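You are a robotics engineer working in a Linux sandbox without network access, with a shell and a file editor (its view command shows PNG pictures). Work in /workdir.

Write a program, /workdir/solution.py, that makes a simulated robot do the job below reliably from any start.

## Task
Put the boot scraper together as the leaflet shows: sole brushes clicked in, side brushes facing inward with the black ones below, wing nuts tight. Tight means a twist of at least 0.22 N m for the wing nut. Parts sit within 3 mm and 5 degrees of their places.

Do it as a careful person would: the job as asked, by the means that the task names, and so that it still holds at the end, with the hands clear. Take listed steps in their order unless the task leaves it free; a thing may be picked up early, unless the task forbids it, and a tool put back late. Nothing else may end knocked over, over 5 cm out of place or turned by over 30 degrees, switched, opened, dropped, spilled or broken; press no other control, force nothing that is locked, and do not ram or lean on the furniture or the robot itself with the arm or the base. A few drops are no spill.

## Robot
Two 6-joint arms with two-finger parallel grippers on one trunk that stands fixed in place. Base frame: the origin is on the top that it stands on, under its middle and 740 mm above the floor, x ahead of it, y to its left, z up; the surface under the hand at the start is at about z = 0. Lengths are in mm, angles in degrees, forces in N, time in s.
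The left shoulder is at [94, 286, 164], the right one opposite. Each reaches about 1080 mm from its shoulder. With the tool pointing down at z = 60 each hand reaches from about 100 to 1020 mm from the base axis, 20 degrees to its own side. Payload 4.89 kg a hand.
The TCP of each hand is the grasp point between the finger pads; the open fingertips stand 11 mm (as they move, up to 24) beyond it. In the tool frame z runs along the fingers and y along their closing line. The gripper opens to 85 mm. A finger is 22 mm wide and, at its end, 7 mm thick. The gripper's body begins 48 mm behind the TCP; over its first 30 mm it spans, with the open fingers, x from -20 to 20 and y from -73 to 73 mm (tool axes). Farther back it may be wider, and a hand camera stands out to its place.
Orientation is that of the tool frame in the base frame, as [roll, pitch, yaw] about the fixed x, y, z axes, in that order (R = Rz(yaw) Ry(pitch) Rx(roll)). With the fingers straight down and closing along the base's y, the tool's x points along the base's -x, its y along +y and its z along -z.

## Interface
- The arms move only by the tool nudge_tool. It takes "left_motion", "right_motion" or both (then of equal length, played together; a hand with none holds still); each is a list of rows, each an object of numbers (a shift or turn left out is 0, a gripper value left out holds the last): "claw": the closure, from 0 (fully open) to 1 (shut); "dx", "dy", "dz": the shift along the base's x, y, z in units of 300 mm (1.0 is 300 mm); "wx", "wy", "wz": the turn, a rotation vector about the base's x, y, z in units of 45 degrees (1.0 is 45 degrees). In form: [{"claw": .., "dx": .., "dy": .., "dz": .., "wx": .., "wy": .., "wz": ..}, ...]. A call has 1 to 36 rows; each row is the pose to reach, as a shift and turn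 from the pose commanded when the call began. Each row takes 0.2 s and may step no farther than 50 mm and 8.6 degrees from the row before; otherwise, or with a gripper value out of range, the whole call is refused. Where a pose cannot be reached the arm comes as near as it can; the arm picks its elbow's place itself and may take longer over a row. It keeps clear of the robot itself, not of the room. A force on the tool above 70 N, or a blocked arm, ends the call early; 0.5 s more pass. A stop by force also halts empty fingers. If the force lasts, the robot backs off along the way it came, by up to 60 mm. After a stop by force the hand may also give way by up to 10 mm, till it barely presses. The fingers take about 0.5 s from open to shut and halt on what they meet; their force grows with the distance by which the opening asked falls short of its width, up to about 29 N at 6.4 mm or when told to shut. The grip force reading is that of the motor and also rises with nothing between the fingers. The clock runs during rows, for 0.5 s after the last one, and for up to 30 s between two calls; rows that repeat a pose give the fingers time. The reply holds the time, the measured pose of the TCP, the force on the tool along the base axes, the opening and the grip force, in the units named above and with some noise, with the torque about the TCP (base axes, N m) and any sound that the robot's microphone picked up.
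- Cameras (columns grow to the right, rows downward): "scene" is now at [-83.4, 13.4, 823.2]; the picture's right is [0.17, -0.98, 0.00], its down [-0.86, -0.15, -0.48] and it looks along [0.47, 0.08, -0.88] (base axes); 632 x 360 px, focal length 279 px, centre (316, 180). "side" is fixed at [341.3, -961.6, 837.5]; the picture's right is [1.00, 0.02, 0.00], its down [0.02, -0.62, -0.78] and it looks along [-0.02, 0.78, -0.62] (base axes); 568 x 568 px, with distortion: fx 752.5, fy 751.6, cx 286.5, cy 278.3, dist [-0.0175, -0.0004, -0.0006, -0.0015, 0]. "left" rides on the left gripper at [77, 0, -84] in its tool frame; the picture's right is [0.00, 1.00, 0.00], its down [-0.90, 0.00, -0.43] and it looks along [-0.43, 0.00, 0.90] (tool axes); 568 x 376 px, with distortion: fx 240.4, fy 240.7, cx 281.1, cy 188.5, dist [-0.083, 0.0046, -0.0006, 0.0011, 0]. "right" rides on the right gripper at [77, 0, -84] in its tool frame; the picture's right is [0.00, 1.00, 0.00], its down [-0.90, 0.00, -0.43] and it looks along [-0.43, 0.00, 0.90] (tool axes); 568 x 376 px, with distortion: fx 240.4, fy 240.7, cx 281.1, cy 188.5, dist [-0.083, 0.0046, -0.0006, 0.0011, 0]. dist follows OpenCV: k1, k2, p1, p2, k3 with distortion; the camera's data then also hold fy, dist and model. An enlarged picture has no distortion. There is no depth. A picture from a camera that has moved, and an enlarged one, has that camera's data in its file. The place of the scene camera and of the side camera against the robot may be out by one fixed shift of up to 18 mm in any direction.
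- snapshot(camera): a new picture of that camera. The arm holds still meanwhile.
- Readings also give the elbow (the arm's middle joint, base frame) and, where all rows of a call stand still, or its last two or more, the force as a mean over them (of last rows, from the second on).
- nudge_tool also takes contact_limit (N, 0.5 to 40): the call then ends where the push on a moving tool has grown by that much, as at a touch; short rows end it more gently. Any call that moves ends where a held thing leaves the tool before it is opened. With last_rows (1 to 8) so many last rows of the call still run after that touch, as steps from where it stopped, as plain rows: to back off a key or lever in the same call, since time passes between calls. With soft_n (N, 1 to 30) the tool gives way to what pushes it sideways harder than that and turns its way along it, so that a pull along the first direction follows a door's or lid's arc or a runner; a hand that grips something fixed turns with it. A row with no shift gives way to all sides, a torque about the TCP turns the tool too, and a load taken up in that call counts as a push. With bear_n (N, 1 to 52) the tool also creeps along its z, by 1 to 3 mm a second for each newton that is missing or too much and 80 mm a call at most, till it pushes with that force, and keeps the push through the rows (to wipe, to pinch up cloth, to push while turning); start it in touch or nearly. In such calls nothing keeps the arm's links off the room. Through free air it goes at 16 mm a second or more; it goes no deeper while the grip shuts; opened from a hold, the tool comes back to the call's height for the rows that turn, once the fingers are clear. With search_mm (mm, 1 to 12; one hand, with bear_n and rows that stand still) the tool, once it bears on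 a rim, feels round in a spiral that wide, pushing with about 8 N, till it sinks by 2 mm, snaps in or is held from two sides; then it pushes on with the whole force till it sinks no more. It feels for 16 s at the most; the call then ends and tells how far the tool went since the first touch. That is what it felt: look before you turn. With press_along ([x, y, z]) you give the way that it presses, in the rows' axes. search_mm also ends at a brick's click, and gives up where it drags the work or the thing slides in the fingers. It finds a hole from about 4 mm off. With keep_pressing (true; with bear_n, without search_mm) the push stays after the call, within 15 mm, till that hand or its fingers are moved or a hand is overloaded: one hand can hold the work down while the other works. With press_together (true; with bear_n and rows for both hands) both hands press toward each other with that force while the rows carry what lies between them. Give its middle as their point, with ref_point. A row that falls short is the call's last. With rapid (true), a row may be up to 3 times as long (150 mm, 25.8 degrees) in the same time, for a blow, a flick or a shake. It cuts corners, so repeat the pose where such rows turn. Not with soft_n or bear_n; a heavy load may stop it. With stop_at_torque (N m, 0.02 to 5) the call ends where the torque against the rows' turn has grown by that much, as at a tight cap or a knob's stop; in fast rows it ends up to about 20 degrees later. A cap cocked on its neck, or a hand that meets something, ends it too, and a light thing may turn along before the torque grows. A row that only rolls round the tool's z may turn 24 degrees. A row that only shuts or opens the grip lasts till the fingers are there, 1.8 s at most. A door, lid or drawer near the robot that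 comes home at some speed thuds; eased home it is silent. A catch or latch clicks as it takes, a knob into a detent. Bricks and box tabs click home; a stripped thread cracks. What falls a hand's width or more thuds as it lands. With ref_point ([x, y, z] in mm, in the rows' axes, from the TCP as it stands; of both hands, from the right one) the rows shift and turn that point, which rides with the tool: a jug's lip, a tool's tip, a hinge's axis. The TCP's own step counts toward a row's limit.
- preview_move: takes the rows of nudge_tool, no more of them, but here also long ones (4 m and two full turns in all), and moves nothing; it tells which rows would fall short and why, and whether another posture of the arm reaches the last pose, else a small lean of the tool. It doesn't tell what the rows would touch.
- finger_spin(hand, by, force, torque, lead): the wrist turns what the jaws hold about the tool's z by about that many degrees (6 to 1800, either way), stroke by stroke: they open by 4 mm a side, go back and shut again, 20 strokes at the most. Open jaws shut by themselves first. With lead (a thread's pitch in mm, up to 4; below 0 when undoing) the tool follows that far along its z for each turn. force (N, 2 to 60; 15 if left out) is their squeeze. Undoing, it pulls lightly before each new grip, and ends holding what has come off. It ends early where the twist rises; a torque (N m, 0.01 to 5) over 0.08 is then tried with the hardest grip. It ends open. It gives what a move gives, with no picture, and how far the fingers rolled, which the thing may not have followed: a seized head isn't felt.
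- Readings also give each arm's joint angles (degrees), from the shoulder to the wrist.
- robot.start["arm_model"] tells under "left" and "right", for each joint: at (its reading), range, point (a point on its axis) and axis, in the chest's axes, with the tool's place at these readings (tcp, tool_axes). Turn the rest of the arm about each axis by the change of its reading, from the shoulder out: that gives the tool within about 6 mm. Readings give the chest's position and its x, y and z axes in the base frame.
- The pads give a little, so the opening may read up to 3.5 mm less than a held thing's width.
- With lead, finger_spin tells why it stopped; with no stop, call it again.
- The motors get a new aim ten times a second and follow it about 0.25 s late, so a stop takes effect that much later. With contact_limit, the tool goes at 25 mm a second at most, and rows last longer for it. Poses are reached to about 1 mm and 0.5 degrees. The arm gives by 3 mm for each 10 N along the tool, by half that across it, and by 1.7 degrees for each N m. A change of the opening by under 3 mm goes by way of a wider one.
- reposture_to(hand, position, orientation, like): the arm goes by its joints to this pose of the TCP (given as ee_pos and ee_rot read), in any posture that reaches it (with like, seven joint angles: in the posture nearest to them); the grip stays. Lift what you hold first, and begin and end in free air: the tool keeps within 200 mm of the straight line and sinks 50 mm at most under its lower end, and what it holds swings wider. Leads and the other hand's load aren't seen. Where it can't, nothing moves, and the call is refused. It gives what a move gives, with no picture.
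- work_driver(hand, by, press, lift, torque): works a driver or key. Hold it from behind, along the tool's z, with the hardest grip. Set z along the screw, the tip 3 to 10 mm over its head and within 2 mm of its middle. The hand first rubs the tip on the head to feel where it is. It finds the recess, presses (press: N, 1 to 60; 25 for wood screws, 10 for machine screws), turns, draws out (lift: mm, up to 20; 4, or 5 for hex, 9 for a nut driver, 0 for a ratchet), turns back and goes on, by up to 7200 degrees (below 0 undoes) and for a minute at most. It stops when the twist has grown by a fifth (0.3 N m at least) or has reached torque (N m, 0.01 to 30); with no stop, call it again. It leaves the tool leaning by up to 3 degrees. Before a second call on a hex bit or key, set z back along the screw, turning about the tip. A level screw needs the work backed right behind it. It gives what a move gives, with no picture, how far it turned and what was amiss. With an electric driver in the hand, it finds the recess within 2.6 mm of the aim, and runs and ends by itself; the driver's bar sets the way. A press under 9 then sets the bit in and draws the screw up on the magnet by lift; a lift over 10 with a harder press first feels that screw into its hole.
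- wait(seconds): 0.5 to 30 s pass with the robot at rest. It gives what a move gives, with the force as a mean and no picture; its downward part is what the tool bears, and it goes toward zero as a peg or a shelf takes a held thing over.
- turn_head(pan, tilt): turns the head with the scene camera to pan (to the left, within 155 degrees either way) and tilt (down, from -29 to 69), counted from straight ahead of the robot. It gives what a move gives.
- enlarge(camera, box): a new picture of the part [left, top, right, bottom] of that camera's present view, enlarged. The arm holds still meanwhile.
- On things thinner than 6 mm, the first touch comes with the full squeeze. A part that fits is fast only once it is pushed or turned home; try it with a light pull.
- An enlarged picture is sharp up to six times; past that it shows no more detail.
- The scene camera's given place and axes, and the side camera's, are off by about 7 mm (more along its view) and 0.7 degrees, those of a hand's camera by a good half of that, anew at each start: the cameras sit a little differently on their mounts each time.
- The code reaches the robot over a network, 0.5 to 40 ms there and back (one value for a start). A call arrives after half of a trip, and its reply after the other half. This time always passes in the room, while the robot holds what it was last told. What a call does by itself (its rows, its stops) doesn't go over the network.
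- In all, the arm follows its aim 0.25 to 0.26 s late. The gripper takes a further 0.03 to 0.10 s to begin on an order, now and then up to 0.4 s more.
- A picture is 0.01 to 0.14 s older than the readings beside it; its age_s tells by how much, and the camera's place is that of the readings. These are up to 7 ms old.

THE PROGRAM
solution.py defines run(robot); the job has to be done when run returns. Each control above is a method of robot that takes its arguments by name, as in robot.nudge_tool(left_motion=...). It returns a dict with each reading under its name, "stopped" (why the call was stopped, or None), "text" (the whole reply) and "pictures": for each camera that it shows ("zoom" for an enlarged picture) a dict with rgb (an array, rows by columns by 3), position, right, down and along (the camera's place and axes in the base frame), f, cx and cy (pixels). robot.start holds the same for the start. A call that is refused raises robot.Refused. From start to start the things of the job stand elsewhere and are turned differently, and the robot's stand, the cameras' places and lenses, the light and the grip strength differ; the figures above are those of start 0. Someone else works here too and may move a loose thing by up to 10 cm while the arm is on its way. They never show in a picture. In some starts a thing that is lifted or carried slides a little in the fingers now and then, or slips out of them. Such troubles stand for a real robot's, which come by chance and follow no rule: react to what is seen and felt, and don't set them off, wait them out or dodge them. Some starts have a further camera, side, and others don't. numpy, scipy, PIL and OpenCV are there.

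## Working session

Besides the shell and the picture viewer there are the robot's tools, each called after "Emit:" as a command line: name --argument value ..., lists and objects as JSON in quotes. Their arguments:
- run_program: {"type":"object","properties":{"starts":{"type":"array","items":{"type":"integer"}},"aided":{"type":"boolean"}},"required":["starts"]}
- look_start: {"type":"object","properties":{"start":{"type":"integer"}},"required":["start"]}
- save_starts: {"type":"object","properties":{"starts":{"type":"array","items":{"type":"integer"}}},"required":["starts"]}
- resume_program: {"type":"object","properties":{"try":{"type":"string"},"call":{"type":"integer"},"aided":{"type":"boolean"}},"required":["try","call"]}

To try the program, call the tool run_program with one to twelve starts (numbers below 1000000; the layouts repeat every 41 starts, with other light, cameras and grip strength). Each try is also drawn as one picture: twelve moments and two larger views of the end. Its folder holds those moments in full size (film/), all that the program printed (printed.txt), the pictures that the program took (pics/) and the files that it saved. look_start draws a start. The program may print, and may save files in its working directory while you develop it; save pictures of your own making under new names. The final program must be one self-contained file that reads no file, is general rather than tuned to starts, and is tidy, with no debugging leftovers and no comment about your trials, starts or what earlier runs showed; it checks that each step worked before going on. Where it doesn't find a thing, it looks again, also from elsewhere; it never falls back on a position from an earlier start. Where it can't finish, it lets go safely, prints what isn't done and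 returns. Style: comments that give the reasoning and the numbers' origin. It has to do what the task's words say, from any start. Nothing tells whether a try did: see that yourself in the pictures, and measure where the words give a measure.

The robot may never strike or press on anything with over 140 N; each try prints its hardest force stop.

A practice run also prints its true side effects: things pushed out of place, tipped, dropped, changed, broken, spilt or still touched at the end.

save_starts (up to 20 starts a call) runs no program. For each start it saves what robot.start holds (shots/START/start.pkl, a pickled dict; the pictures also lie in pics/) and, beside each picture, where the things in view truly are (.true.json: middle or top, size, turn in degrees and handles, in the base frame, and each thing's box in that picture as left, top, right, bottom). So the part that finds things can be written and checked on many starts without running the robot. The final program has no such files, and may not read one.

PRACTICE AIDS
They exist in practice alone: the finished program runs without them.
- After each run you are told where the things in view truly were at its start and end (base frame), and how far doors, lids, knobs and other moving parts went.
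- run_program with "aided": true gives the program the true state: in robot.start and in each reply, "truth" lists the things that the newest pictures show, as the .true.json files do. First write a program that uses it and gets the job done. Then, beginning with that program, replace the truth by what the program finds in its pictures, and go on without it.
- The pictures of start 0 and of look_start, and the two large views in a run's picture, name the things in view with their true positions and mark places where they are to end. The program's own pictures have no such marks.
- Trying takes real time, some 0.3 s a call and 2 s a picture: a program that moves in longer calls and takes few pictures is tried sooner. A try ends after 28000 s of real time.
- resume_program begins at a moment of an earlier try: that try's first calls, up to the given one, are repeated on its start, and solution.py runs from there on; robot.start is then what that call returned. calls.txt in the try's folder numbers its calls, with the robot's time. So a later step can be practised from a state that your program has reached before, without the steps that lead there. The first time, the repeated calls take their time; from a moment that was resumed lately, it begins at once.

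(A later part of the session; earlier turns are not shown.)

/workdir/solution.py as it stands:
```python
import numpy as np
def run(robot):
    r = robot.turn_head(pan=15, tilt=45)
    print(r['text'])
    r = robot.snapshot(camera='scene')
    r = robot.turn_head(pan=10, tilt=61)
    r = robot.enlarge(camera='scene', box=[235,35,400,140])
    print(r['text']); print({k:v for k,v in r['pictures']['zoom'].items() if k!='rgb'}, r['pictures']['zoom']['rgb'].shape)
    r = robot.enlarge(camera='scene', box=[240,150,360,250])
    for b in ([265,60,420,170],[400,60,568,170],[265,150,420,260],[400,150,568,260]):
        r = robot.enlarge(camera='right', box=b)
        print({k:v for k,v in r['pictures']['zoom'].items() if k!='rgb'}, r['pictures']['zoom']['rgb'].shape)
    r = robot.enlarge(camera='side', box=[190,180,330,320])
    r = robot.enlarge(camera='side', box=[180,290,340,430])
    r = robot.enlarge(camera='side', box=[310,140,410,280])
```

```bash
cd /workdir; ls runs/002_start0 runs/002_start0/*; cat runs/002_start0/calls.txt; python3 - <<'E'
import pickle, numpy as np, cv2
ims=[]
for s in range(20):
    d=pickle.load(open(f'shots/{s}/start.pkl','rb'))
    im=d['pictures']['scene']['rgb'].copy()
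    cv2.putText(im,str(s),(5,25),0,0.9,(255,255,0),2)
    ims.append(im)
    print(s,d['left_ee_pos'],d['right_ee_pos'],d['left_ee_rot'],d['right_ee_rot'],d.get('head pan, tilt'),d['chest position'],list(d['pictures']),d['pictures']['scene']['position'],d['pictures']['scene']['f'],d['pictures']['left']['f'],d['pictures']['left']['rgb'].shape,d['pictures']['scene']['rgb'].shape)
    if s==1: print(d['text'])
ims=[cv2.resize(i,(632,360)) for i in ims]
for k in range(2):
    g=ims[k*9:k*9+9]
    M=np.vstack([np.hstack(g[i*3:i*3+3]) for i in range(3)])
    cv2.imwrite(f'v/m{k}.png',M[:,:,::-1])
E
```

```text
runs/002_start0/calls.txt
runs/002_start0/film.png
runs/002_start0/printed.txt
runs/002_start0/solution.py

runs/002_start0:
calls.txt
film
film.png
pics
printed.txt
solution.py

runs/002_start0/film:
00_0s.png
01_0s.png
02_0s.png
03_1s.png
04_1s.png
05_1s.png
06_1s.png
07_1s.png
08_1s.png
09_3s.png
10_3s.png
11_3s.png

runs/002_start0/pics:
000_left.json
000_left.png
000_right.json
000_right.png
000_scene.json
000_scene.png
000_side.json
000_side.png
002_scene.json
002_scene.png
004_zoom.json
004_zoom.png
005_zoom.json
005_zoom.png
006_zoom.json
006_zoom.png
007_zoom.json
007_zoom.png
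008_zoom.json
008_zoom.png
009_zoom.json
009_zoom.png
010_zoom.json
010_zoom.png
011_zoom.json
011_zoom.png
012_zoom.json
012_zoom.png
1 1.2 s turn_head
2 1.2 s snapshot
3 2.5 s turn_head
4 2.5 s enlarge
5 2.5 s enlarge
6 2.5 s enlarge
7 2.5 s enlarge
8 2.6 s enlarge
9 2.6 s enlarge
10 2.6 s enlarge
11 2.6 s enlarge
12 2.7 s enlarge
0 [418.4, 373.5, 297.6] [557.8, -60.9, 333.7] [180.0, 0.0, 180.0] [180.0, 0.0, -180.0] [10.0, 61.3] [-0.1, 0.1, 163.9] ['scene', 'right', 'left', 'side'] [-83.4  13.4 823.2] 279.4 240.4 (376, 568, 3) (360, 632, 3)
1 [496.3, 558.8, 331.6] [466.5, 88.4, 344.2] [-180.0, 0.0, -180.0] [180.0, 0.0, -180.0] None [-0.0, -0.1, 163.9] ['scene', 'right', 'left', 'side'] [  94.3  -15.9 1054.9] 407.7 240.4 (376, 568, 3) (360, 632, 3)
time_s: 0.0
left_ee_pos: [496.3, 558.8, 331.6]
left_ee_rot: [-180.0, 0.0, -180.0]
left_wrist_force: [0.1, 0.4, 0.0]
left_moment: [0.01, 0.0, 0.02]
left_gripper_width: 85.3
left_gripper_force: 0.1
left_joint angles: [-34.7, -7.3, 0.0, 99.1, 91.7, 90.0, -34.7]
left_elbow: [21.7, 382.1, 588.8]
right_ee_pos: [466.5, 88.4, 344.2]
right_ee_rot: [180.0, 0.0, -180.0]
right_wrist_force: [-1.0, 0.4, 0.7]
right_moment: [0.0, 0.03, -0.02]
right_gripper_width: 85.1
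right_gripper_force: 0.1
right_joint angles: [39.5, 20.0, 0.0, 66.6, 86.6, 90.0, 39.5]
right_elbow: [168.5, -319.2, 562.1]
chest position: [-0.0, -0.1, 163.9]
chest axes: [[1.0, 0.0, 0.0], [0.0, 1.0, 0.0], [0.0, 0.0, 1.0]]
2 [430.8, 359.2, 349.7] [557.9, -61.0, 328.6] [-180.0, 0.1, -180.0] [180.0, 0.0, 180.0] None [-0.0, 0.0, 164.0] ['scene', 'right', 'left', 'side'] [  37.6   89.3 1066.2] 494.5 240.4 (376, 568, 3) (360, 632, 3)
3 [145.4, 662.2, 308.1] [473.6, 31.6, 284.0] [-180.0, 0.0, 180.0] [-180.0, 0.0, 180.0] [46.6, 56.7] [0.0, 0.0, 163.9] ['scene', 'right', 'left', 'side'] [-101.9   61.4  829.5] 261.5 240.4 (376, 568, 3) (360, 632, 3)
4 [492.6, 625.0, 370.7] [387.6, 23.6, 359.7] [-180.0, 0.0, 180.0] [180.0, 0.0, 180.0] None [0.0, 0.1, 164.0] ['scene', 'right', 'left', 'side'] [  52.2 -240.4  905.8] 368.8 240.4 (376, 568, 3) (360, 632, 3)
5 [268.2, 658.8, 327.4] [383.0, 64.9, 287.9] [180.0, 0.0, 180.0] [-180.0, 0.0, 180.0] [28.9, 59.5] [-0.1, 0.0, 164.1] ['scene', 'right', 'left', 'side'] [-89.5  38.9 825.6] 222.9 240.4 (376, 568, 3) (360, 632, 3)
6 [407.0, 386.3, 319.5] [387.3, -25.9, 374.0] [180.0, 0.0, 180.0] [180.0, 0.0, -180.0] None [-0.0, 0.0, 164.0] ['scene', 'right', 'left', 'side'] [ 510.5 -492.4  814.1] 397.2 240.4 (376, 568, 3) (360, 632, 3)
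7 [452.9, 330.9, 359.6] [550.3, -109.5, 319.8] [180.0, 0.0, -180.0] [-180.0, 0.0, -180.0] None [0.0, 0.1, 164.0] ['scene', 'right', 'left', 'side'] [ 239.2 -699.7  650.6] 427.7 240.4 (376, 568, 3) (360, 632, 3)
8 [576.7, 367.2, 350.9] [544.3, -136.0, 286.8] [-180.0, 0.0, -180.0] [-180.0, 0.0, -180.0] None [-0.1, -0.1, 164.1] ['scene', 'right', 'left', 'side'] [  30.7    1.8 1056. ] 393.4 240.4 (376, 568, 3) (360, 632, 3)
9 [461.2, 454.5, 283.3] [387.8, 20.9, 344.9] [-180.0, 0.1, -179.9] [-180.0, 0.0, -180.0] None [0.1, 0.2, 164.2] ['scene', 'right', 'left', 'side'] [ 373.3 -770.3 1048.5] 494.5 240.4 (376, 568, 3) (360, 632, 3)
10 [324.6, 346.5, 298.4] [474.4, 12.2, 295.0] [-180.0, -0.1, 180.0] [180.0, 0.0, -180.0] None [0.1, -0.3, 164.0] ['scene', 'right', 'left', 'side'] [  -4.9 -638.2  626.1] 494.5 240.4 (376, 568, 3) (360, 632, 3)
11 [375.2, 417.2, 280.3] [474.4, -18.5, 384.8] [-180.0, 0.0, 180.0] [180.0, 0.0, 180.0] None [-0.0, 0.0, 164.2] ['scene', 'right', 'left', 'side'] [ 395.8 -608.7  716.3] 371.6 240.4 (376, 568, 3) (360, 632, 3)
12 [352.2, 481.4, 308.2] [388.5, 11.2, 376.7] [179.9, 0.0, 180.0] [-180.0, 0.0, -180.0] None [0.1, -0.0, 164.0] ['scene', 'right', 'left', 'side'] [ -18.6 -159.3  938.2] 404.8 240.4 (376, 568, 3) (360, 632, 3)
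13 [335.8, 335.3, 361.6] [468.6, -76.1, 362.5] [180.0, 0.0, 180.0] [-180.0, 0.0, -179.9] None [0.0, 0.0, 164.1] ['scene', 'right', 'left', 'side'] [ 258.8 -604.9  708.2] 447.4 240.4 (376, 568, 3) (360, 632, 3)
14 [634.3, 340.0, 302.7] [611.1, -218.8, 287.2] [-180.0, 0.0, 180.0] [-180.0, 0.0, 180.0] None [-0.0, -0.0, 163.8] ['scene', 'right', 'left', 'side'] [-359.7 -604.5 1059.6] 494.5 240.4 (376, 568, 3) (360, 632, 3)
15 [526.8, 432.0, 347.0] [470.3, -64.0, 383.4] [-180.0, 0.0, -180.0] [180.0, 0.0, 180.0] None [0.0, -0.0, 164.0] ['scene', 'right', 'left', 'side'] [  524.  -1176.8  1197.3] 494.5 240.4 (376, 568, 3) (360, 632, 3)
16 [378.0, 525.8, 384.5] [384.4, 53.9, 376.8] [-180.0, 0.0, 180.0] [179.9, 0.0, 180.0] None [0.2, -0.1, 164.1] ['scene', 'right', 'left', 'side'] [ 402.4 -819.3  910.7] 494.5 240.4 (376, 568, 3) (360, 632, 3)
17 [312.6, 357.5, 349.2] [557.0, -68.1, 370.9] [-180.0, 0.0, 180.0] [-180.0, 0.0, 180.0] None [0.0, 0.0, 164.1] ['scene', 'right', 'left', 'side'] [ 418.8 -682.3  715. ] 428.8 240.4 (376, 568, 3) (360, 632, 3)
18 [156.7, 670.7, 315.0] [384.3, 56.2, 336.4] [180.0, 0.0, 180.0] [180.0, 0.0, 180.0] [48.8, 55.7] [0.0, -0.1, 164.0] ['scene', 'right', 'left', 'side'] [-103.3   64.8  831.1] 273.9 240.4 (376, 568, 3) (360, 632, 3)
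19 [419.7, 372.3, 303.2] [557.4, -67.1, 354.0] [180.0, 0.0, 180.0] [180.0, 0.0, -180.0] None [0.0, 0.1, 164.3] ['scene', 'right', 'left', 'side'] [  22.8 -676.   625.6] 477.6 240.4 (376, 568, 3) (360, 632, 3)
```

View /workdir/v/m0.png

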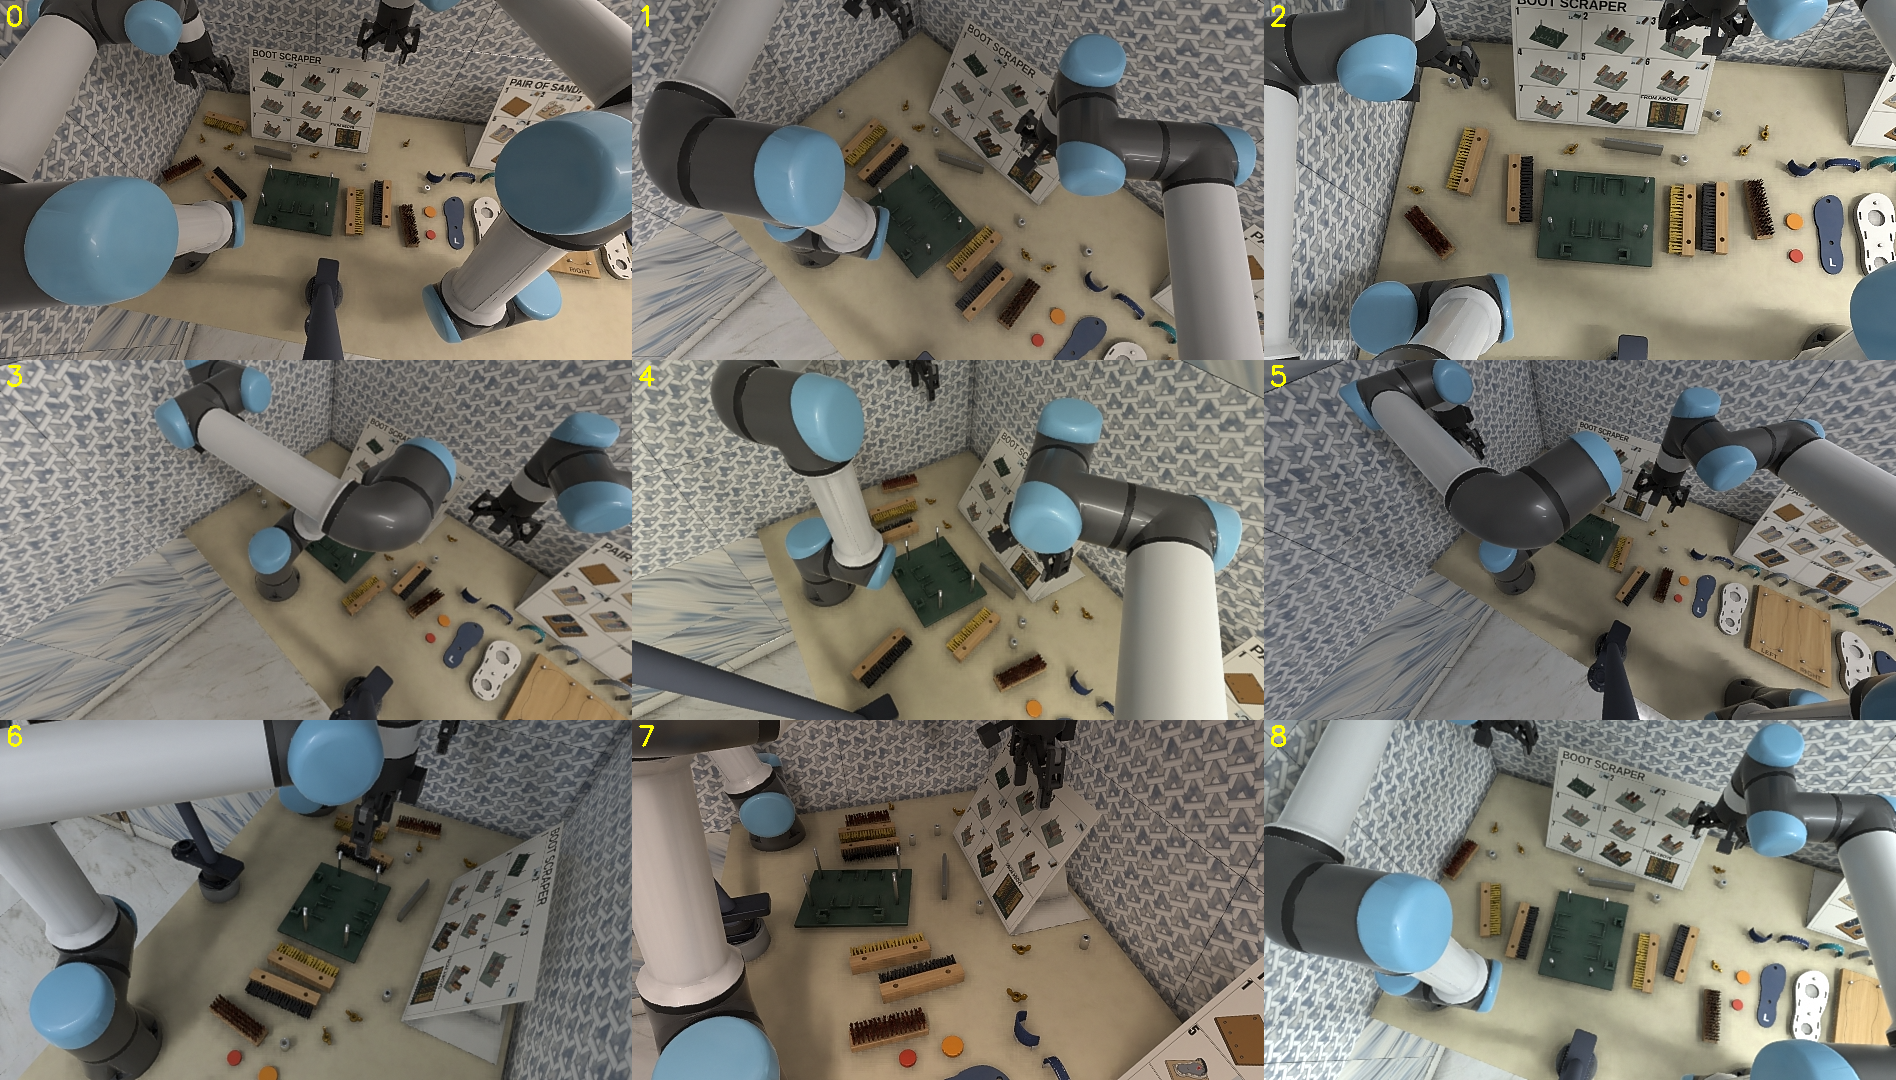

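```bash
cd /workdir; python3 - <<'E'
import cv2, numpy as np
P='runs/002_start0/pics/'
a=[cv2.imread(P+f'{i:03d}_zoom.png') for i in range(4,13)]
r=[cv2.rotate(x,cv2.ROTATE_180) for x in a[2:6]]
cv2.imwrite('v/a.png',np.vstack([np.hstack([r[3],r[2]]),np.hstack([r[1],r[0]])]))
cv2.imwrite('v/b.png',np.hstack(a[6:9]))
cv2.imwrite('v/c.png',cv2.resize(np.vstack(a[0:2]),None,fx=1.5,fy=1.5,interpolation=cv2.INTER_CUBIC))
E
```

```text
(no output)
```

View /workdir/v/a.png

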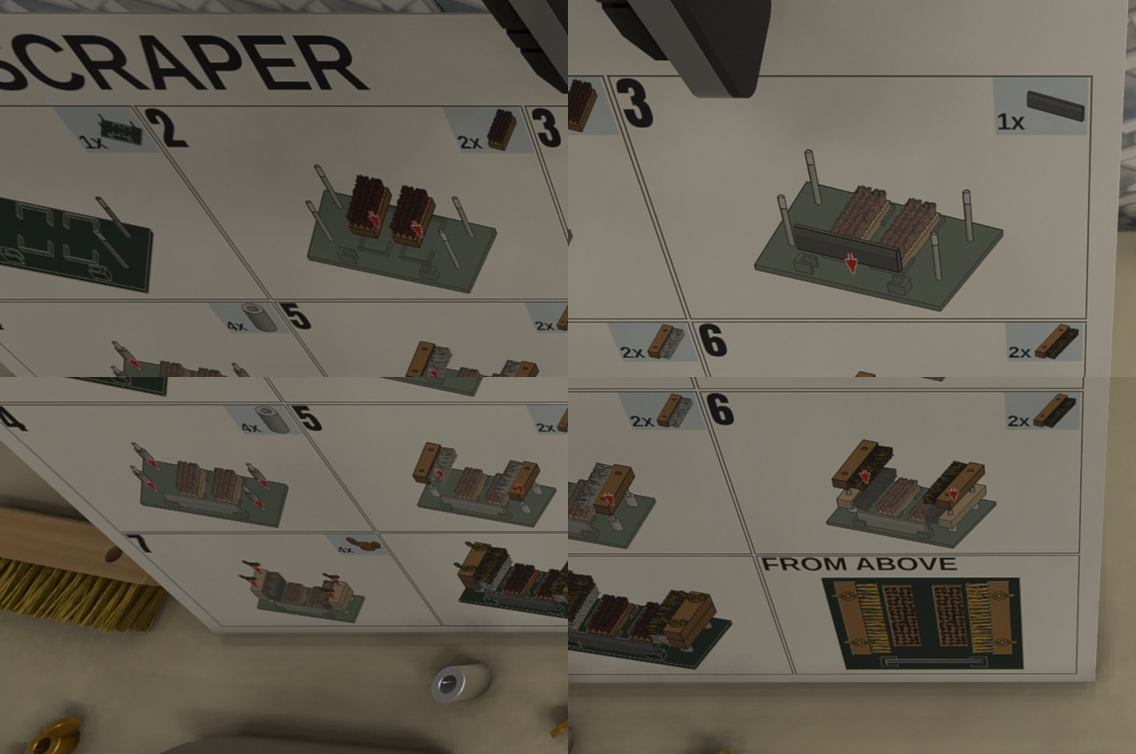

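View /workdir/v/b.png

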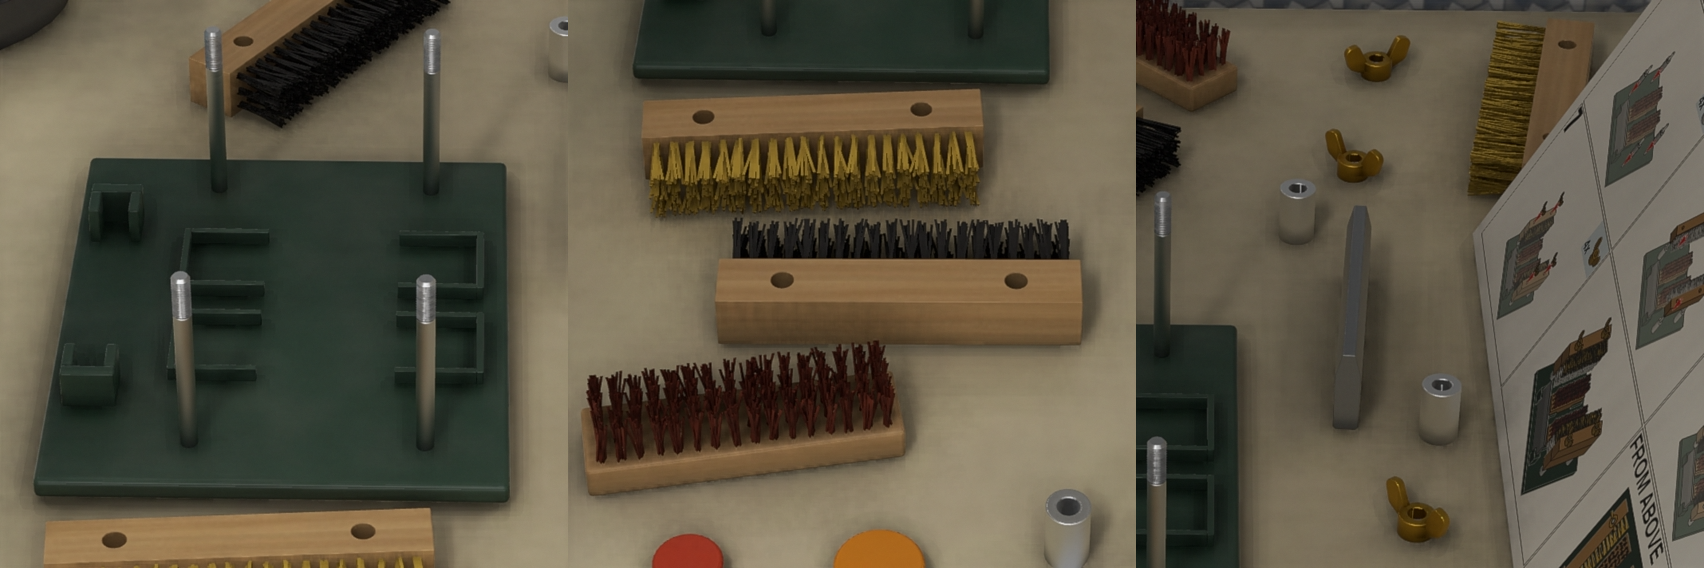

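View /workdir/v/c.png

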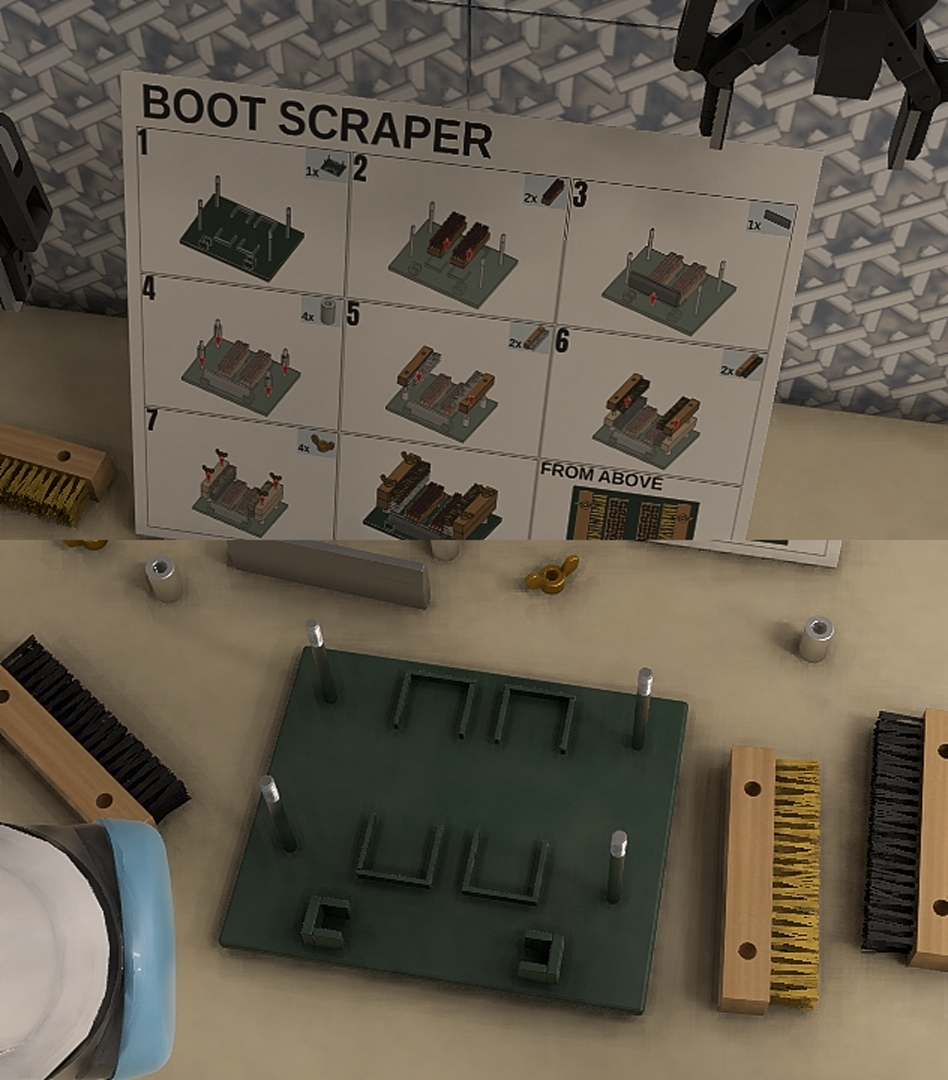

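View /workdir/runs/002_start0/film.png

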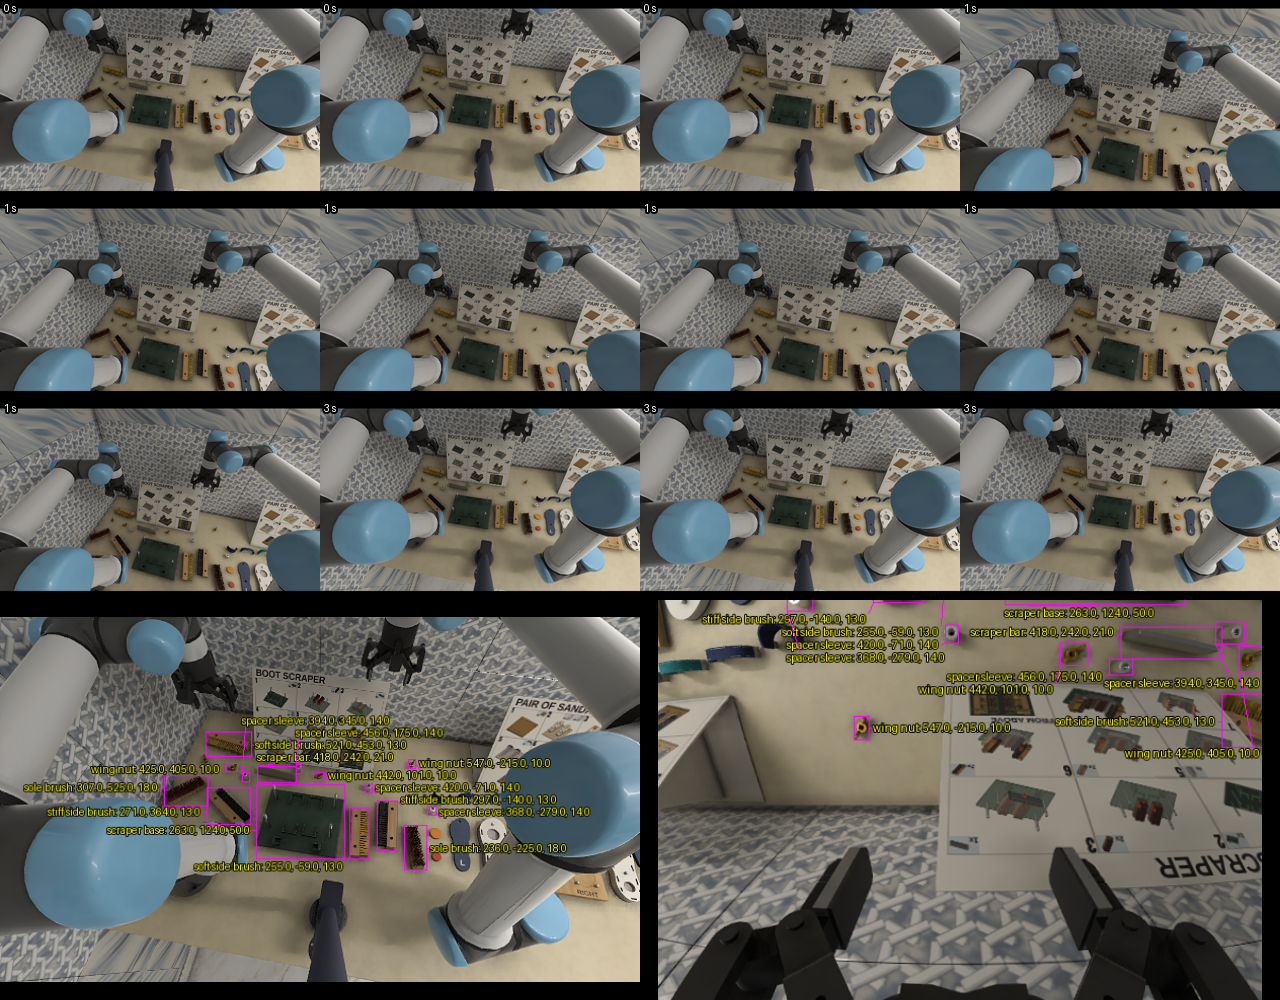

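```bash
cd /workdir; mkdir -p dev; cat > dev/base0.py <<'E'
import numpy as np, time, json, pickle
from scipy.spatial.transform import Rotation as Rot
def Rdown(yaw, lean=0.0):
    # yaw 0: camera on the robot's side; lean>0 swings the camera's view towards straight down
    return (Rot.from_euler('z', yaw, degrees=True)*Rot.from_euler('y',180,degrees=True)*Rot.from_euler('y',lean,degrees=True)).as_matrix()
class Arm:
    def __init__(s, robot, side):
        s.robot=robot; s.side=side; s.r=robot.start
    def pose(s):
        return np.array(s.r[s.side+'_ee_pos'],float), Rot.from_euler('xyz',s.r[s.side+'_ee_rot'],degrees=True).as_matrix()
    def rows(s,p,R,claw=None,step=45,hold=0):
        p0,R0=s.pose()
        d=np.array(p,float)-p0; w=Rot.from_matrix(R@R0.T).as_rotvec(degrees=True)
        n=int(max(1,np.ceil(np.linalg.norm(d)/step),np.ceil(np.linalg.norm(w)/8)))
        rows=[]
        for k in list(range(1,n+1))+[n]*hold:
            a=k/n
            row=dict(zip(('dx','dy','dz','wx','wy','wz'),map(float,list(d*a/300)+list(w*a/45))))
            if claw is not None: row['claw']=float(claw)
            rows.append(row)
        return rows
    def go(s,p,R,claw=None,step=45,hold=0,**kw):
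        s.r=s.robot.nudge_tool(**{s.side+'_motion':s.rows(p,R,claw,step,hold)},**kw)
        return s.r
    def show(s,tag=''):
        r=s.r; k=s.side
        print(tag,r['time_s'],r[k+'_ee_pos'],r[k+'_ee_rot'],'F',r[k+'_wrist_force'],'M',r[k+'_moment'],'w',r[k+'_gripper_width'],r[k+'_gripper_force'],'stop',r['stopped'],list(r['pictures']), [l for l in r['text'].split('\n') if not l.startswith(('left_','right_','chest','head pan','time_s'))])
E
cat dev/base0.py > solution.py; cat >> solution.py <<'E'
def run(robot):
    L=Arm(robot,'left'); R=Arm(robot,'right')
    print(robot.start.keys()); print(robot.start.get('truth'))
    t=time.time()
    R.go([400,-400,330],Rdown(0)); R.show(); print(time.time()-t); print(R.r['text']); print(R.r.keys())
    L.r=R.r
    for p,Rm in (([263+50,124,200],Rdown(0,25.5)),([263+50,124,200],Rdown(0,-25.5)),([263-50,124,200],Rdown(0,0))):
        t=time.time()
        print(robot.preview_move(left_motion=L.rows(p,Rm))['text'])
        L.go(p,Rm); L.show(); L.r=robot.wait(seconds=0.5); L.show(); print(time.time()-t); t=time.time()
        r=robot.snapshot(camera='left'); print(time.time()-t, r.keys(), r['text'],{k:v for k,v in r['pictures']['left'].items() if k!='rgb'})
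    for c in (0.2,0.4,0.5,0.6,0.7,0.8,0.9,1.0):
        L.go(*L.pose(),claw=c,hold=2); L.show(c)
E
```

```text
(no output)
```

Emit:
run_program --starts '[0]' --aided true

```text
start 0: the program ran to its end; ended at 22 s after 21 calls; force stops 0; side effects: none; picture: runs/003_start0/film.png
truly, at the start (base frame, mm): scraper base middle [263.0, 124.0, 50.0], turned -90.0 degrees; scraper bar middle [418.0, 242.0, 21.0], turned -94.0 degrees; stiff side brush middle [271.0, 364.0, 13.0], turned -34.0 degrees; soft side brush middle [521.0, 453.0, 13.0], turned 170.0 degrees; stiff side brush middle [297.0, -140.0, 13.0], turned 91.0 degrees; soft side brush middle [255.0, -59.0, 13.0], turned -86.0 degrees; spacer sleeve middle [456.0, 175.0, 14.0], turned 67.0 degrees; spacer sleeve middle [394.0, 345.0, 14.0], turned 56.0 degrees; spacer sleeve middle [420.0, -71.0, 14.0], turned 32.0 degrees; spacer sleeve middle [368.0, -279.0, 14.0], turned -115.0 degrees; sole brush middle [307.0, 525.0, 18.0], turned -136.0 degrees; sole brush middle [236.0, -225.0, 18.0], turned -79.0 degrees; wing nut middle [425.0, 405.0, 10.0], turned 134.0 degrees; wing nut middle [441.0, 511.0, 10.0], turned 24.0 degrees; wing nut middle [442.0, 101.0, 10.0], turned 128.0 degrees; wing nut middle [547.0, -215.0, 10.0], turned 149.0 degrees
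truly, at the end (base frame, mm): scraper base middle [263.0, 124.0, 50.0], turned -90.0 degrees; scraper bar middle [418.0, 242.0, 21.0], turned -94.0 degrees; stiff side brush middle [271.0, 364.0, 13.0], turned -34.0 degrees; soft side brush middle [521.0, 453.0, 13.0], turned 170.0 degrees; stiff side brush middle [297.0, -140.0, 13.0], turned 91.0 degrees; soft side brush middle [255.0, -59.0, 13.0], turned -86.0 degrees; spacer sleeve middle [456.0, 175.0, 14.0], turned 67.0 degrees; spacer sleeve middle [394.0, 345.0, 14.0], turned 56.0 degrees; spacer sleeve middle [420.0, -71.0, 14.0], turned 32.0 degrees; spacer sleeve middle [368.0, -279.0, 14.0], turned -115.0 degrees; sole brush middle [307.0, 525.0, 18.0], turned -136.0 degrees; sole brush middle [236.0, -225.0, 18.0], turned -79.0 degrees; wing nut middle [425.0, 405.0, 10.0], turned 134.0 degrees; wing nut middle [441.0, 511.0, 10.0], turned 24.0 degrees; wing nut middle [442.0, 101.0, 10.0], turned 128.0 degrees; wing nut middle [547.0, -215.0, 10.0], turned 149.0 degrees
 ,  0.002 ]), 'down': array([6.321e-01, 2.000e-04, 7.749e-01]), 'along': array([ 0.7749,  0.0032, -0.6321]), 'f': 240.4, 'cx': 281.1, 'cy': 188.5, 'fy': 240.7, 'dist': array([-0.083 ,  0.0046, -0.0006,  0.0011,  0.    ]), 'model': 'radial', 'age_s': 0.024}
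every row is in reach
 9.8 [209.0, 123.2, 201.3] [-179.9, 0.3, 179.9] F [0.2, 0.2, 0.1] M [-0.04, -0.05, 0.01] w 85.1 0.0 stop None [] ["left joints allow a turn about the tool's z of: [210.0, -130.0]"]
 10.8 [209.4, 123.3, 201.2] [-179.9, 0.1, 179.9] F [0.2, 0.1, -0.7] M [-0.02, 0.02, -0.01] w 85.1 0.1 stop None [] []
2.933056116104126
1.313269853591919 dict_keys(['stopped', 'text', 'taken', 'truth', 'pictures']) taken {'position': array([132.2, 123.3, 285.6]), 'right': array([-0.e+00,  1.e+00, -2.e-04]), 'down': array([9.015e-01, 1.000e-04, 4.329e-01]), 'along': array([ 4.329e-01, -1.000e-04, -9.015e-01]), 'f': 240.4, 'cx': 281.1, 'cy': 188.5, 'fy': 240.7, 'dist': array([-0.083 ,  0.0046, -0.0006,  0.0011,  0.    ]), 'model': 'radial', 'age_s': 0.035}
0.2 12.2 [209.3, 123.3, 201.2] [-179.9, 0.1, 179.9] F [0.1, -0.2, 0.2] M [0.02, -0.01, 0.0] w 68.2 0.1 stop None [] ["left joints allow a turn about the tool's z of: [210.0, -130.0]"]
0.4 13.7 [209.3, 123.3, 201.2] [-179.9, 0.1, 179.9] F [-0.3, -0.6, 0.4] M [0.02, -0.02, -0.05] w 51.1 0.0 stop None [] ["left joints allow a turn about the tool's z of: [210.0, -130.0]"]
0.5 15.0 [209.3, 123.3, 201.2] [-179.9, 0.1, 179.9] F [-0.1, 0.1, -0.9] M [0.0, 0.02, 0.02] w 42.5 0.0 stop None [] ["left joints allow a turn about the tool's z of: [210.0, -130.0]"]
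0.6 16.4 [209.3, 123.3, 201.2] [-179.9, 0.1, 179.9] F [-0.5, 0.4, 0.1] M [0.01, 0.0, -0.04] w 34.2 0.0 stop None [] ["left joints allow a turn about the tool's z of: [210.0, -130.0]"]
0.7 17.7 [209.3, 123.3, 201.2] [-179.9, 0.1, 179.9] F [0.1, 0.0, -0.8] M [0.0, 0.02, -0.01] w 25.5 0.0 stop None [] ["left joints allow a turn about the tool's z of: [210.0, -130.0]"]
0.8 19.0 [209.3, 123.3, 201.2] [-179.9, 0.1, 179.9] F [-0.1, -0.7, -0.4] M [-0.02, -0.03, 0.04] w 17.1 0.1 stop None [] ["left joints allow a turn about the tool's z of: [210.0, -130.0]"]
0.9 20.3 [209.3, 123.3, 201.2] [-179.9, 0.1, 179.9] F [-0.4, -0.2, 0.0] M [0.03, 0.0, 0.01] w 8.7 0.0 stop None [] ["left joints allow a turn about the tool's z of: [210.0, -130.0]"]
1.0 21.6 [209.3, 123.3, 201.2] [-179.9, 0.1, 179.9] F [0.5, -0.2, 0.9] M [-0.05, 0.0, -0.01] w 0.0 23.3 stop None [] ["left joints allow a turn about the tool's z of: [210.0, -130.0]"]
```

```bash
cd /workdir; cut -c1-700 runs/003_start0/printed.txt | head -42; ls runs/003_start0/pics; cat runs/003_start0/calls.txt | head -12
```

```text
dict_keys(['stopped', 'text', 'time_s', 'left_ee_pos', 'left_ee_rot', 'left_wrist_force', 'left_moment', 'left_gripper_width', 'left_gripper_force', 'left_joint angles', 'left_elbow', 'right_ee_pos', 'right_ee_rot', 'right_wrist_force', 'right_moment', 'right_gripper_width', 'right_gripper_force', 'right_joint angles', 'right_elbow', 'chest position', 'chest axes', 'head pan, tilt', 'truth', 'pictures', 'arm_model'])
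[{'name': 'scraper base', 'centre': [263.0, 124.0, 50.0], 'size': [244.0, 200.0, 100.0], 'yaw': -90.0, 'tilt': 0, 'foot_top_z': [0.0, 101.0]}, {'name': 'scraper bar', 'centre': [418.0, 242.0, 21.0], 'size': [130.0, 12.0, 42.0], 'yaw': -94.0, 'tilt': 0, 'foot_top_z': [0.0, 42.0]}, {'name': 'stiff side brush', 'centre': [271.0, 364.0, 13.0], 'size': [53.0, 156.0, 26.0], 'yaw': -34.0, 'tilt': 0, 'foot_top_z': [0.0, 26.0]}, {'name': 'soft side brush', 'centre': [521.0, 453.0, 13.0], 'size': [53.0, 156.0, 26.0], 'yaw': 170.0, 'tilt': 0, 'foot_top_z': [0.0, 26.0]}, {'name': 'stiff side brush', 'centre': [297.0, -140.0, 13.0], 'size': [53.0, 156.0, 26.0], 'yaw': 91.0, 'tilt': 0, 'foot_top_z': [0.0,
 2.4 [396.9, -402.7, 333.3] [179.7, 0.2, 180.0] F [0.4, -0.1, 0.4] M [0.0, -0.02, -0.01] w 85.2 0.1 stop None [] ["right joints allow a turn about the tool's z of: [190.0, -150.0]"]
3.0542001724243164
time_s: 2.4
left_ee_pos: [418.4, 373.5, 297.5]
left_ee_rot: [180.0, 0.0, 180.0]
left_wrist_force: [0.1, 0.8, 0.3]
left_moment: [-0.01, 0.01, -0.02]
left_gripper_width: 85.1
left_gripper_force: 0.1
left_joint angles: [-14.4, -21.5, 0.0, 114.4, 92.9, 90.0, -14.4]
left_elbow: [-90.0, 376.2, 556.1]
right_ee_pos: [396.9, -402.7, 333.3]
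right_ee_rot: [179.7, 0.2, 180.0]
right_wrist_force: [0.4, -0.1, 0.4]
right_moment: [0.0, -0.02, -0.01]
right_gripper_width: 85.2
right_gripper_force: 0.1
right_joint angles: [-20.7, -25.4, 0.0, 111.4, 86.1, 89.6, -20.8]
right_elbow: [-107.1, -349.9, 550.0]
right joints allow a turn about the tool's z of: [190.0, -150.0]
chest position: [-0.1, 0.1, 163.9]
chest axes: [[1.0, 0.0, 0.0], [0.0, 1.0, 0.0], [0.0, 0.0, 1.0]]
head pan, tilt: [10.0, 61.3]
dict_keys(['stopped', 'text', 'time_s', 'left_ee_pos', 'left_ee_rot', 'left_wrist_force', 'left_moment', 'left_gripper_width', 'left_gripper_force', 'left_joint angles', 'left_elbow', 'right_ee_pos', 'right_ee_rot', 'right_wrist_force', 'right_moment', 'right_gripper_width', 'right_gripper_force', 'right_joint angles', 'right_elbow', "right joints allow a turn about the tool's z of", 'chest position', 'chest axes', 'head pan, tilt', 'truth', 'pictures'])
every row is in reach
 4.5 [312.3, 123.0, 204.5] [179.7, -25.3, -179.9] F [0.6, 0.6, 0.2] M [0.02, 0.01, -0.01] w 85.1 0.1 stop None [] ["left joints allow a turn about the tool's z of: [190.0, -150.0]"]
 5.5 [312.5, 123.4, 204.6] [179.9, -25.3, -179.9] F [0.9, 0.3, 0.3] M [0.0, -0.02, 0.01] w 85.1 0.2 stop None [] []
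2.7107865810394287
1.364408254623413 dict_keys(['stopped', 'text', 'taken', 'truth', 'pictures']) taken {'position': array([278.9, 122.9, 314.1]), 'right': array([-0.0024,  1.    ,  0.0026]), 'down': array([1.    , 0.0024, 0.0038]), 'along': array([ 0.0038,  0.0026, -1.    ]), 'f': 240.4, 'cx': 281.1, 'cy': 188.5, 'fy': 240.7, 'dist': array([-0.083 ,  0.0046, -0.0006,  0.0011,  0.    ]), 'model': 'radial', 'age_s': 0.035}
every row is in reach
 7.5 [314.6, 125.2, 195.9] [180.0, 25.3, -179.9] F [0.8, -0.6, -0.9] M [0.04, 0.02, -0.01] w 85.1 0.1 stop None [] ["left joints allow a turn about the tool's z of: [210.0, -130.0]"]
 8.5 [314.4, 125.1, 195.6] [180.0, 25.3, -180.0] F [0.2, -0.1, -0.6] M [0.0, 0.0, 0.0] w 85.1 0.1 stop None [] []
3.595813751220703
0.9886782169342041 dict_keys(['stopped', 'text', 'taken', 'truth', 'pictures']) taken {'position': array([208.7, 124.7, 239.3]), 'right': array([-0.0026,  1.    ,  0.002 ]), 'down': array([6.321e-01, 2.000e-04, 7.749e-01]), 'along': array([ 0.7749,  0.0032, -0.6321]), 'f': 240.4, 'cx': 281.1, 'cy': 188.5, 'fy': 240.7, 'dist': array([-0.083 ,  0.0046, -0.0006,  0.0011,  0.    ]), 'model': 'radial', 'age_s': 0.024}
every row is in reach
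 9.8 [209.0, 123.2, 201.3] [-179.9, 0.3, 179.9] F [0.2, 0.2, 0.1] M [-0.04, -0.05, 0.01] w 85.1 0.0 stop None [] ["left joints allow a turn about the tool's z of: [210.0, -130.0]"]
 10.8 [209.4, 123.3, 201.2] [-179.9, 0.1, 179.9] F [0.2, 0.1, -0.7] M [-0.02, 0.02, -0.01] w 85.1 0.1 stop None [] []
2.933056116104126
1.313269853591919 dict_keys(['stopped', 'text', 'taken', 'truth', 'pictures']) taken {'position': array([132.2, 123.3, 285.6]), 'right': array([-0.e+00,  1.e+00, -2.e-04]), 'down': array([9.015e-01, 1.000e-04, 4.329e-01]), 'along': array([ 4.329e-01, -1.000e-04, -9.015e-01]), 'f': 240.4, 'cx': 281.1, 'cy': 188.5, 'fy': 240.7, 'dist': array([-0.083 ,  0.0046, -0.0006,  0.0011,  0.    ]), 'model': 'radial', 'age_s': 0.035}
0.2 12.2 [209.3, 123.3, 201.2] [-179.9, 0.1, 179.9] F [0.1, -0.2, 0.2] M [0.02, -0.01, 0.0] w 68.2 0.1 stop None [] ["left joints allow a turn about the tool's z of: [210.0, -130.0]"]
000_left.json
000_left.png
000_right.json
000_right.png
000_scene.json
000_scene.png
000_side.json
000_side.png
006_left.json
006_left.png
010_left.json
010_left.png
015_left.json
015_left.png
1 2.4 s nudge_tool
2 2.4 s preview_move
3 4.5 s nudge_tool
4 5.5 s wait
5 5.5 s snapshot
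6 5.5 s preview_move
7 7.5 s nudge_tool
8 8.5 s wait
9 8.5 s snapshot
10 8.5 s preview_move
11 9.8 s nudge_tool
12 10.8 s wait
```

```bash
cd /workdir; python3 - <<'E'
import cv2, numpy as np
P='runs/003_start0/pics/'
a=[cv2.imread(P+f'{i:03d}_left.png') for i in (6,10,15)]
cv2.imwrite('v/a.png',np.hstack(a))
E
cat runs/003_start0/pics/006_left.json
```

```text
{"position": [278.9, 122.9, 314.1], "right": [-0.0024, 1.0, 0.0026], "down": [1.0, 0.0024, 0.0038], "along": [0.0038, 0.0026, -1.0], "f": 240.4, "cx": 281.1, "cy": 188.5, "fy": 240.7, "dist": [-0.083, 0.0046, -0.0006, 0.0011, 0], "model": "radial", "age_s": 0.035}
```

View /workdir/v/a.png

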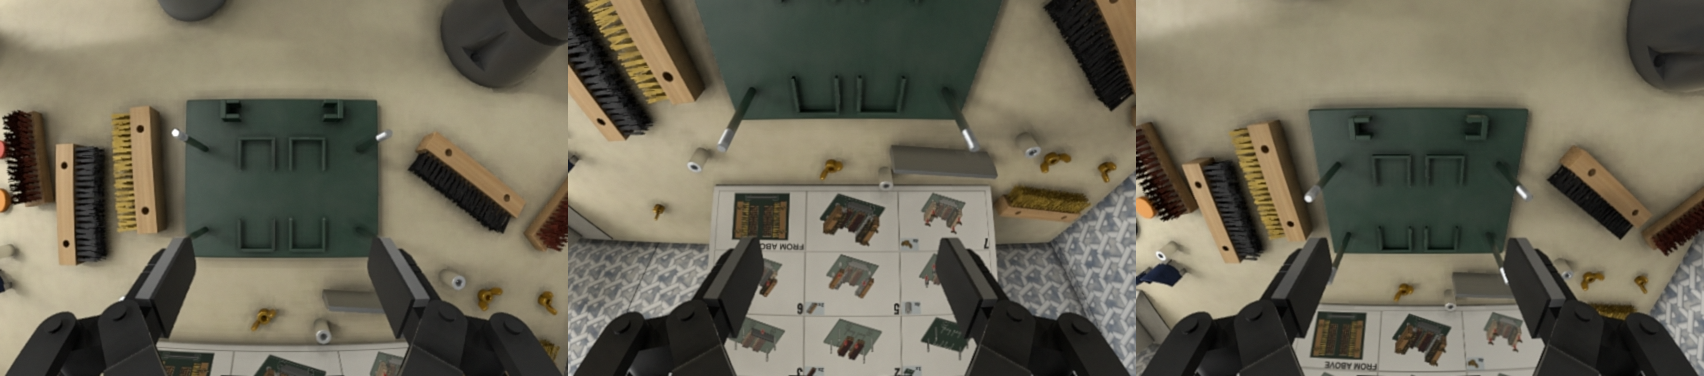

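```bash
cd /workdir; cat >> dev/base0.py <<'E'
import cv2
def project(pic,P):
    P=np.atleast_2d(P)-pic['position']
    z=P@pic['along']; x=P@pic['right']/z; y=P@pic['down']/z
    if 'dist' in pic:
        k1,k2,p1,p2,k3=pic['dist']; r2=x*x+y*y; g=1+k1*r2+k2*r2*r2
        x,y=x*g+2*p1*x*y+p2*(r2+2*x*x), y*g+p1*(r2+2*y*y)+2*p2*x*y
    return np.c_[pic['f']*x+pic['cx'],pic.get('fy',pic['f'])*y+pic['cy']]
CAM_P=np.array([77,0,-84.]); CAM_A=np.array([-np.sin(np.radians(25.5)),0,np.cos(np.radians(25.5))])
def viewpose(target,dist,yaw,lean,up=0):
    R=Rdown(yaw,lean)
    a=np.array([-np.sin(np.radians(25.5-up)),0,np.cos(np.radians(25.5-up))])
    return np.array(target,float)-R@(CAM_P+a*dist),R
def fakecam(A):
    p,R=A.pose()
    return dict(position=p+R@CAM_P,right=R[:,1],along=R@CAM_A,down=np.cross(R@CAM_A,R[:,1]),f=240.4,cx=281.1,cy=188.5,dist=[-0.083,0.0046,-0.0006,0.0011,0])
def zoom(A,P,half):
    u,v=project(fakecam(A),P)[0]
    box=[max(0,u-half*1.5),max(0,v-half),min(568,u+half*1.5),min(376,v+half)]
    try: return A.robot.enlarge(camera=A.side,box=[int(b) for b in box])['pictures']['zoom']
    except Exception as e: print('zoom refused',e)
def Rz(a): return Rot.from_euler('z',a,degrees=True).as_matrix()
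E
cat dev/base0.py > solution.py; cat >> solution.py <<'E'
def run(robot):
    t0=time.time(); print('t0',t0)
    L=Arm(robot,'left'); R=Arm(robot,'right')
    T=robot.start['truth']
    base=[t for t in T if t['name']=='scraper base'][0]
    c=np.array(base['centre']); c[2]=0; B=Rz(base['yaw'])
    R.go([300,-450,330],Rdown(0)); L.r=R.r
    log=[]
    for yaw,lean in ((0,25),(0,0),(-80,10),(-150,20),(-80,25),(70,10),(140,20)):
        p,Rm=viewpose(c+[0,0,50],270,yaw,lean,12)
        L.go(p,Rm,hold=2); L.show()
        pic=robot.snapshot(camera='left')['pictures']['left']
        zs=[zoom(L,c+B@np.array([sx*100,sy*52+25,100]),32) for sx in(-1,1) for sy in (-1,1)]
        zs.append(zoom(L,c,110))
        log.append((L.r['left_ee_pos'],L.r['left_ee_rot'],pic,zs))
    pickle.dump((T,log),open('calib.pkl','wb'))
    print('t1',time.time(),time.time()-t0)
E
```

```text
(no output)
```

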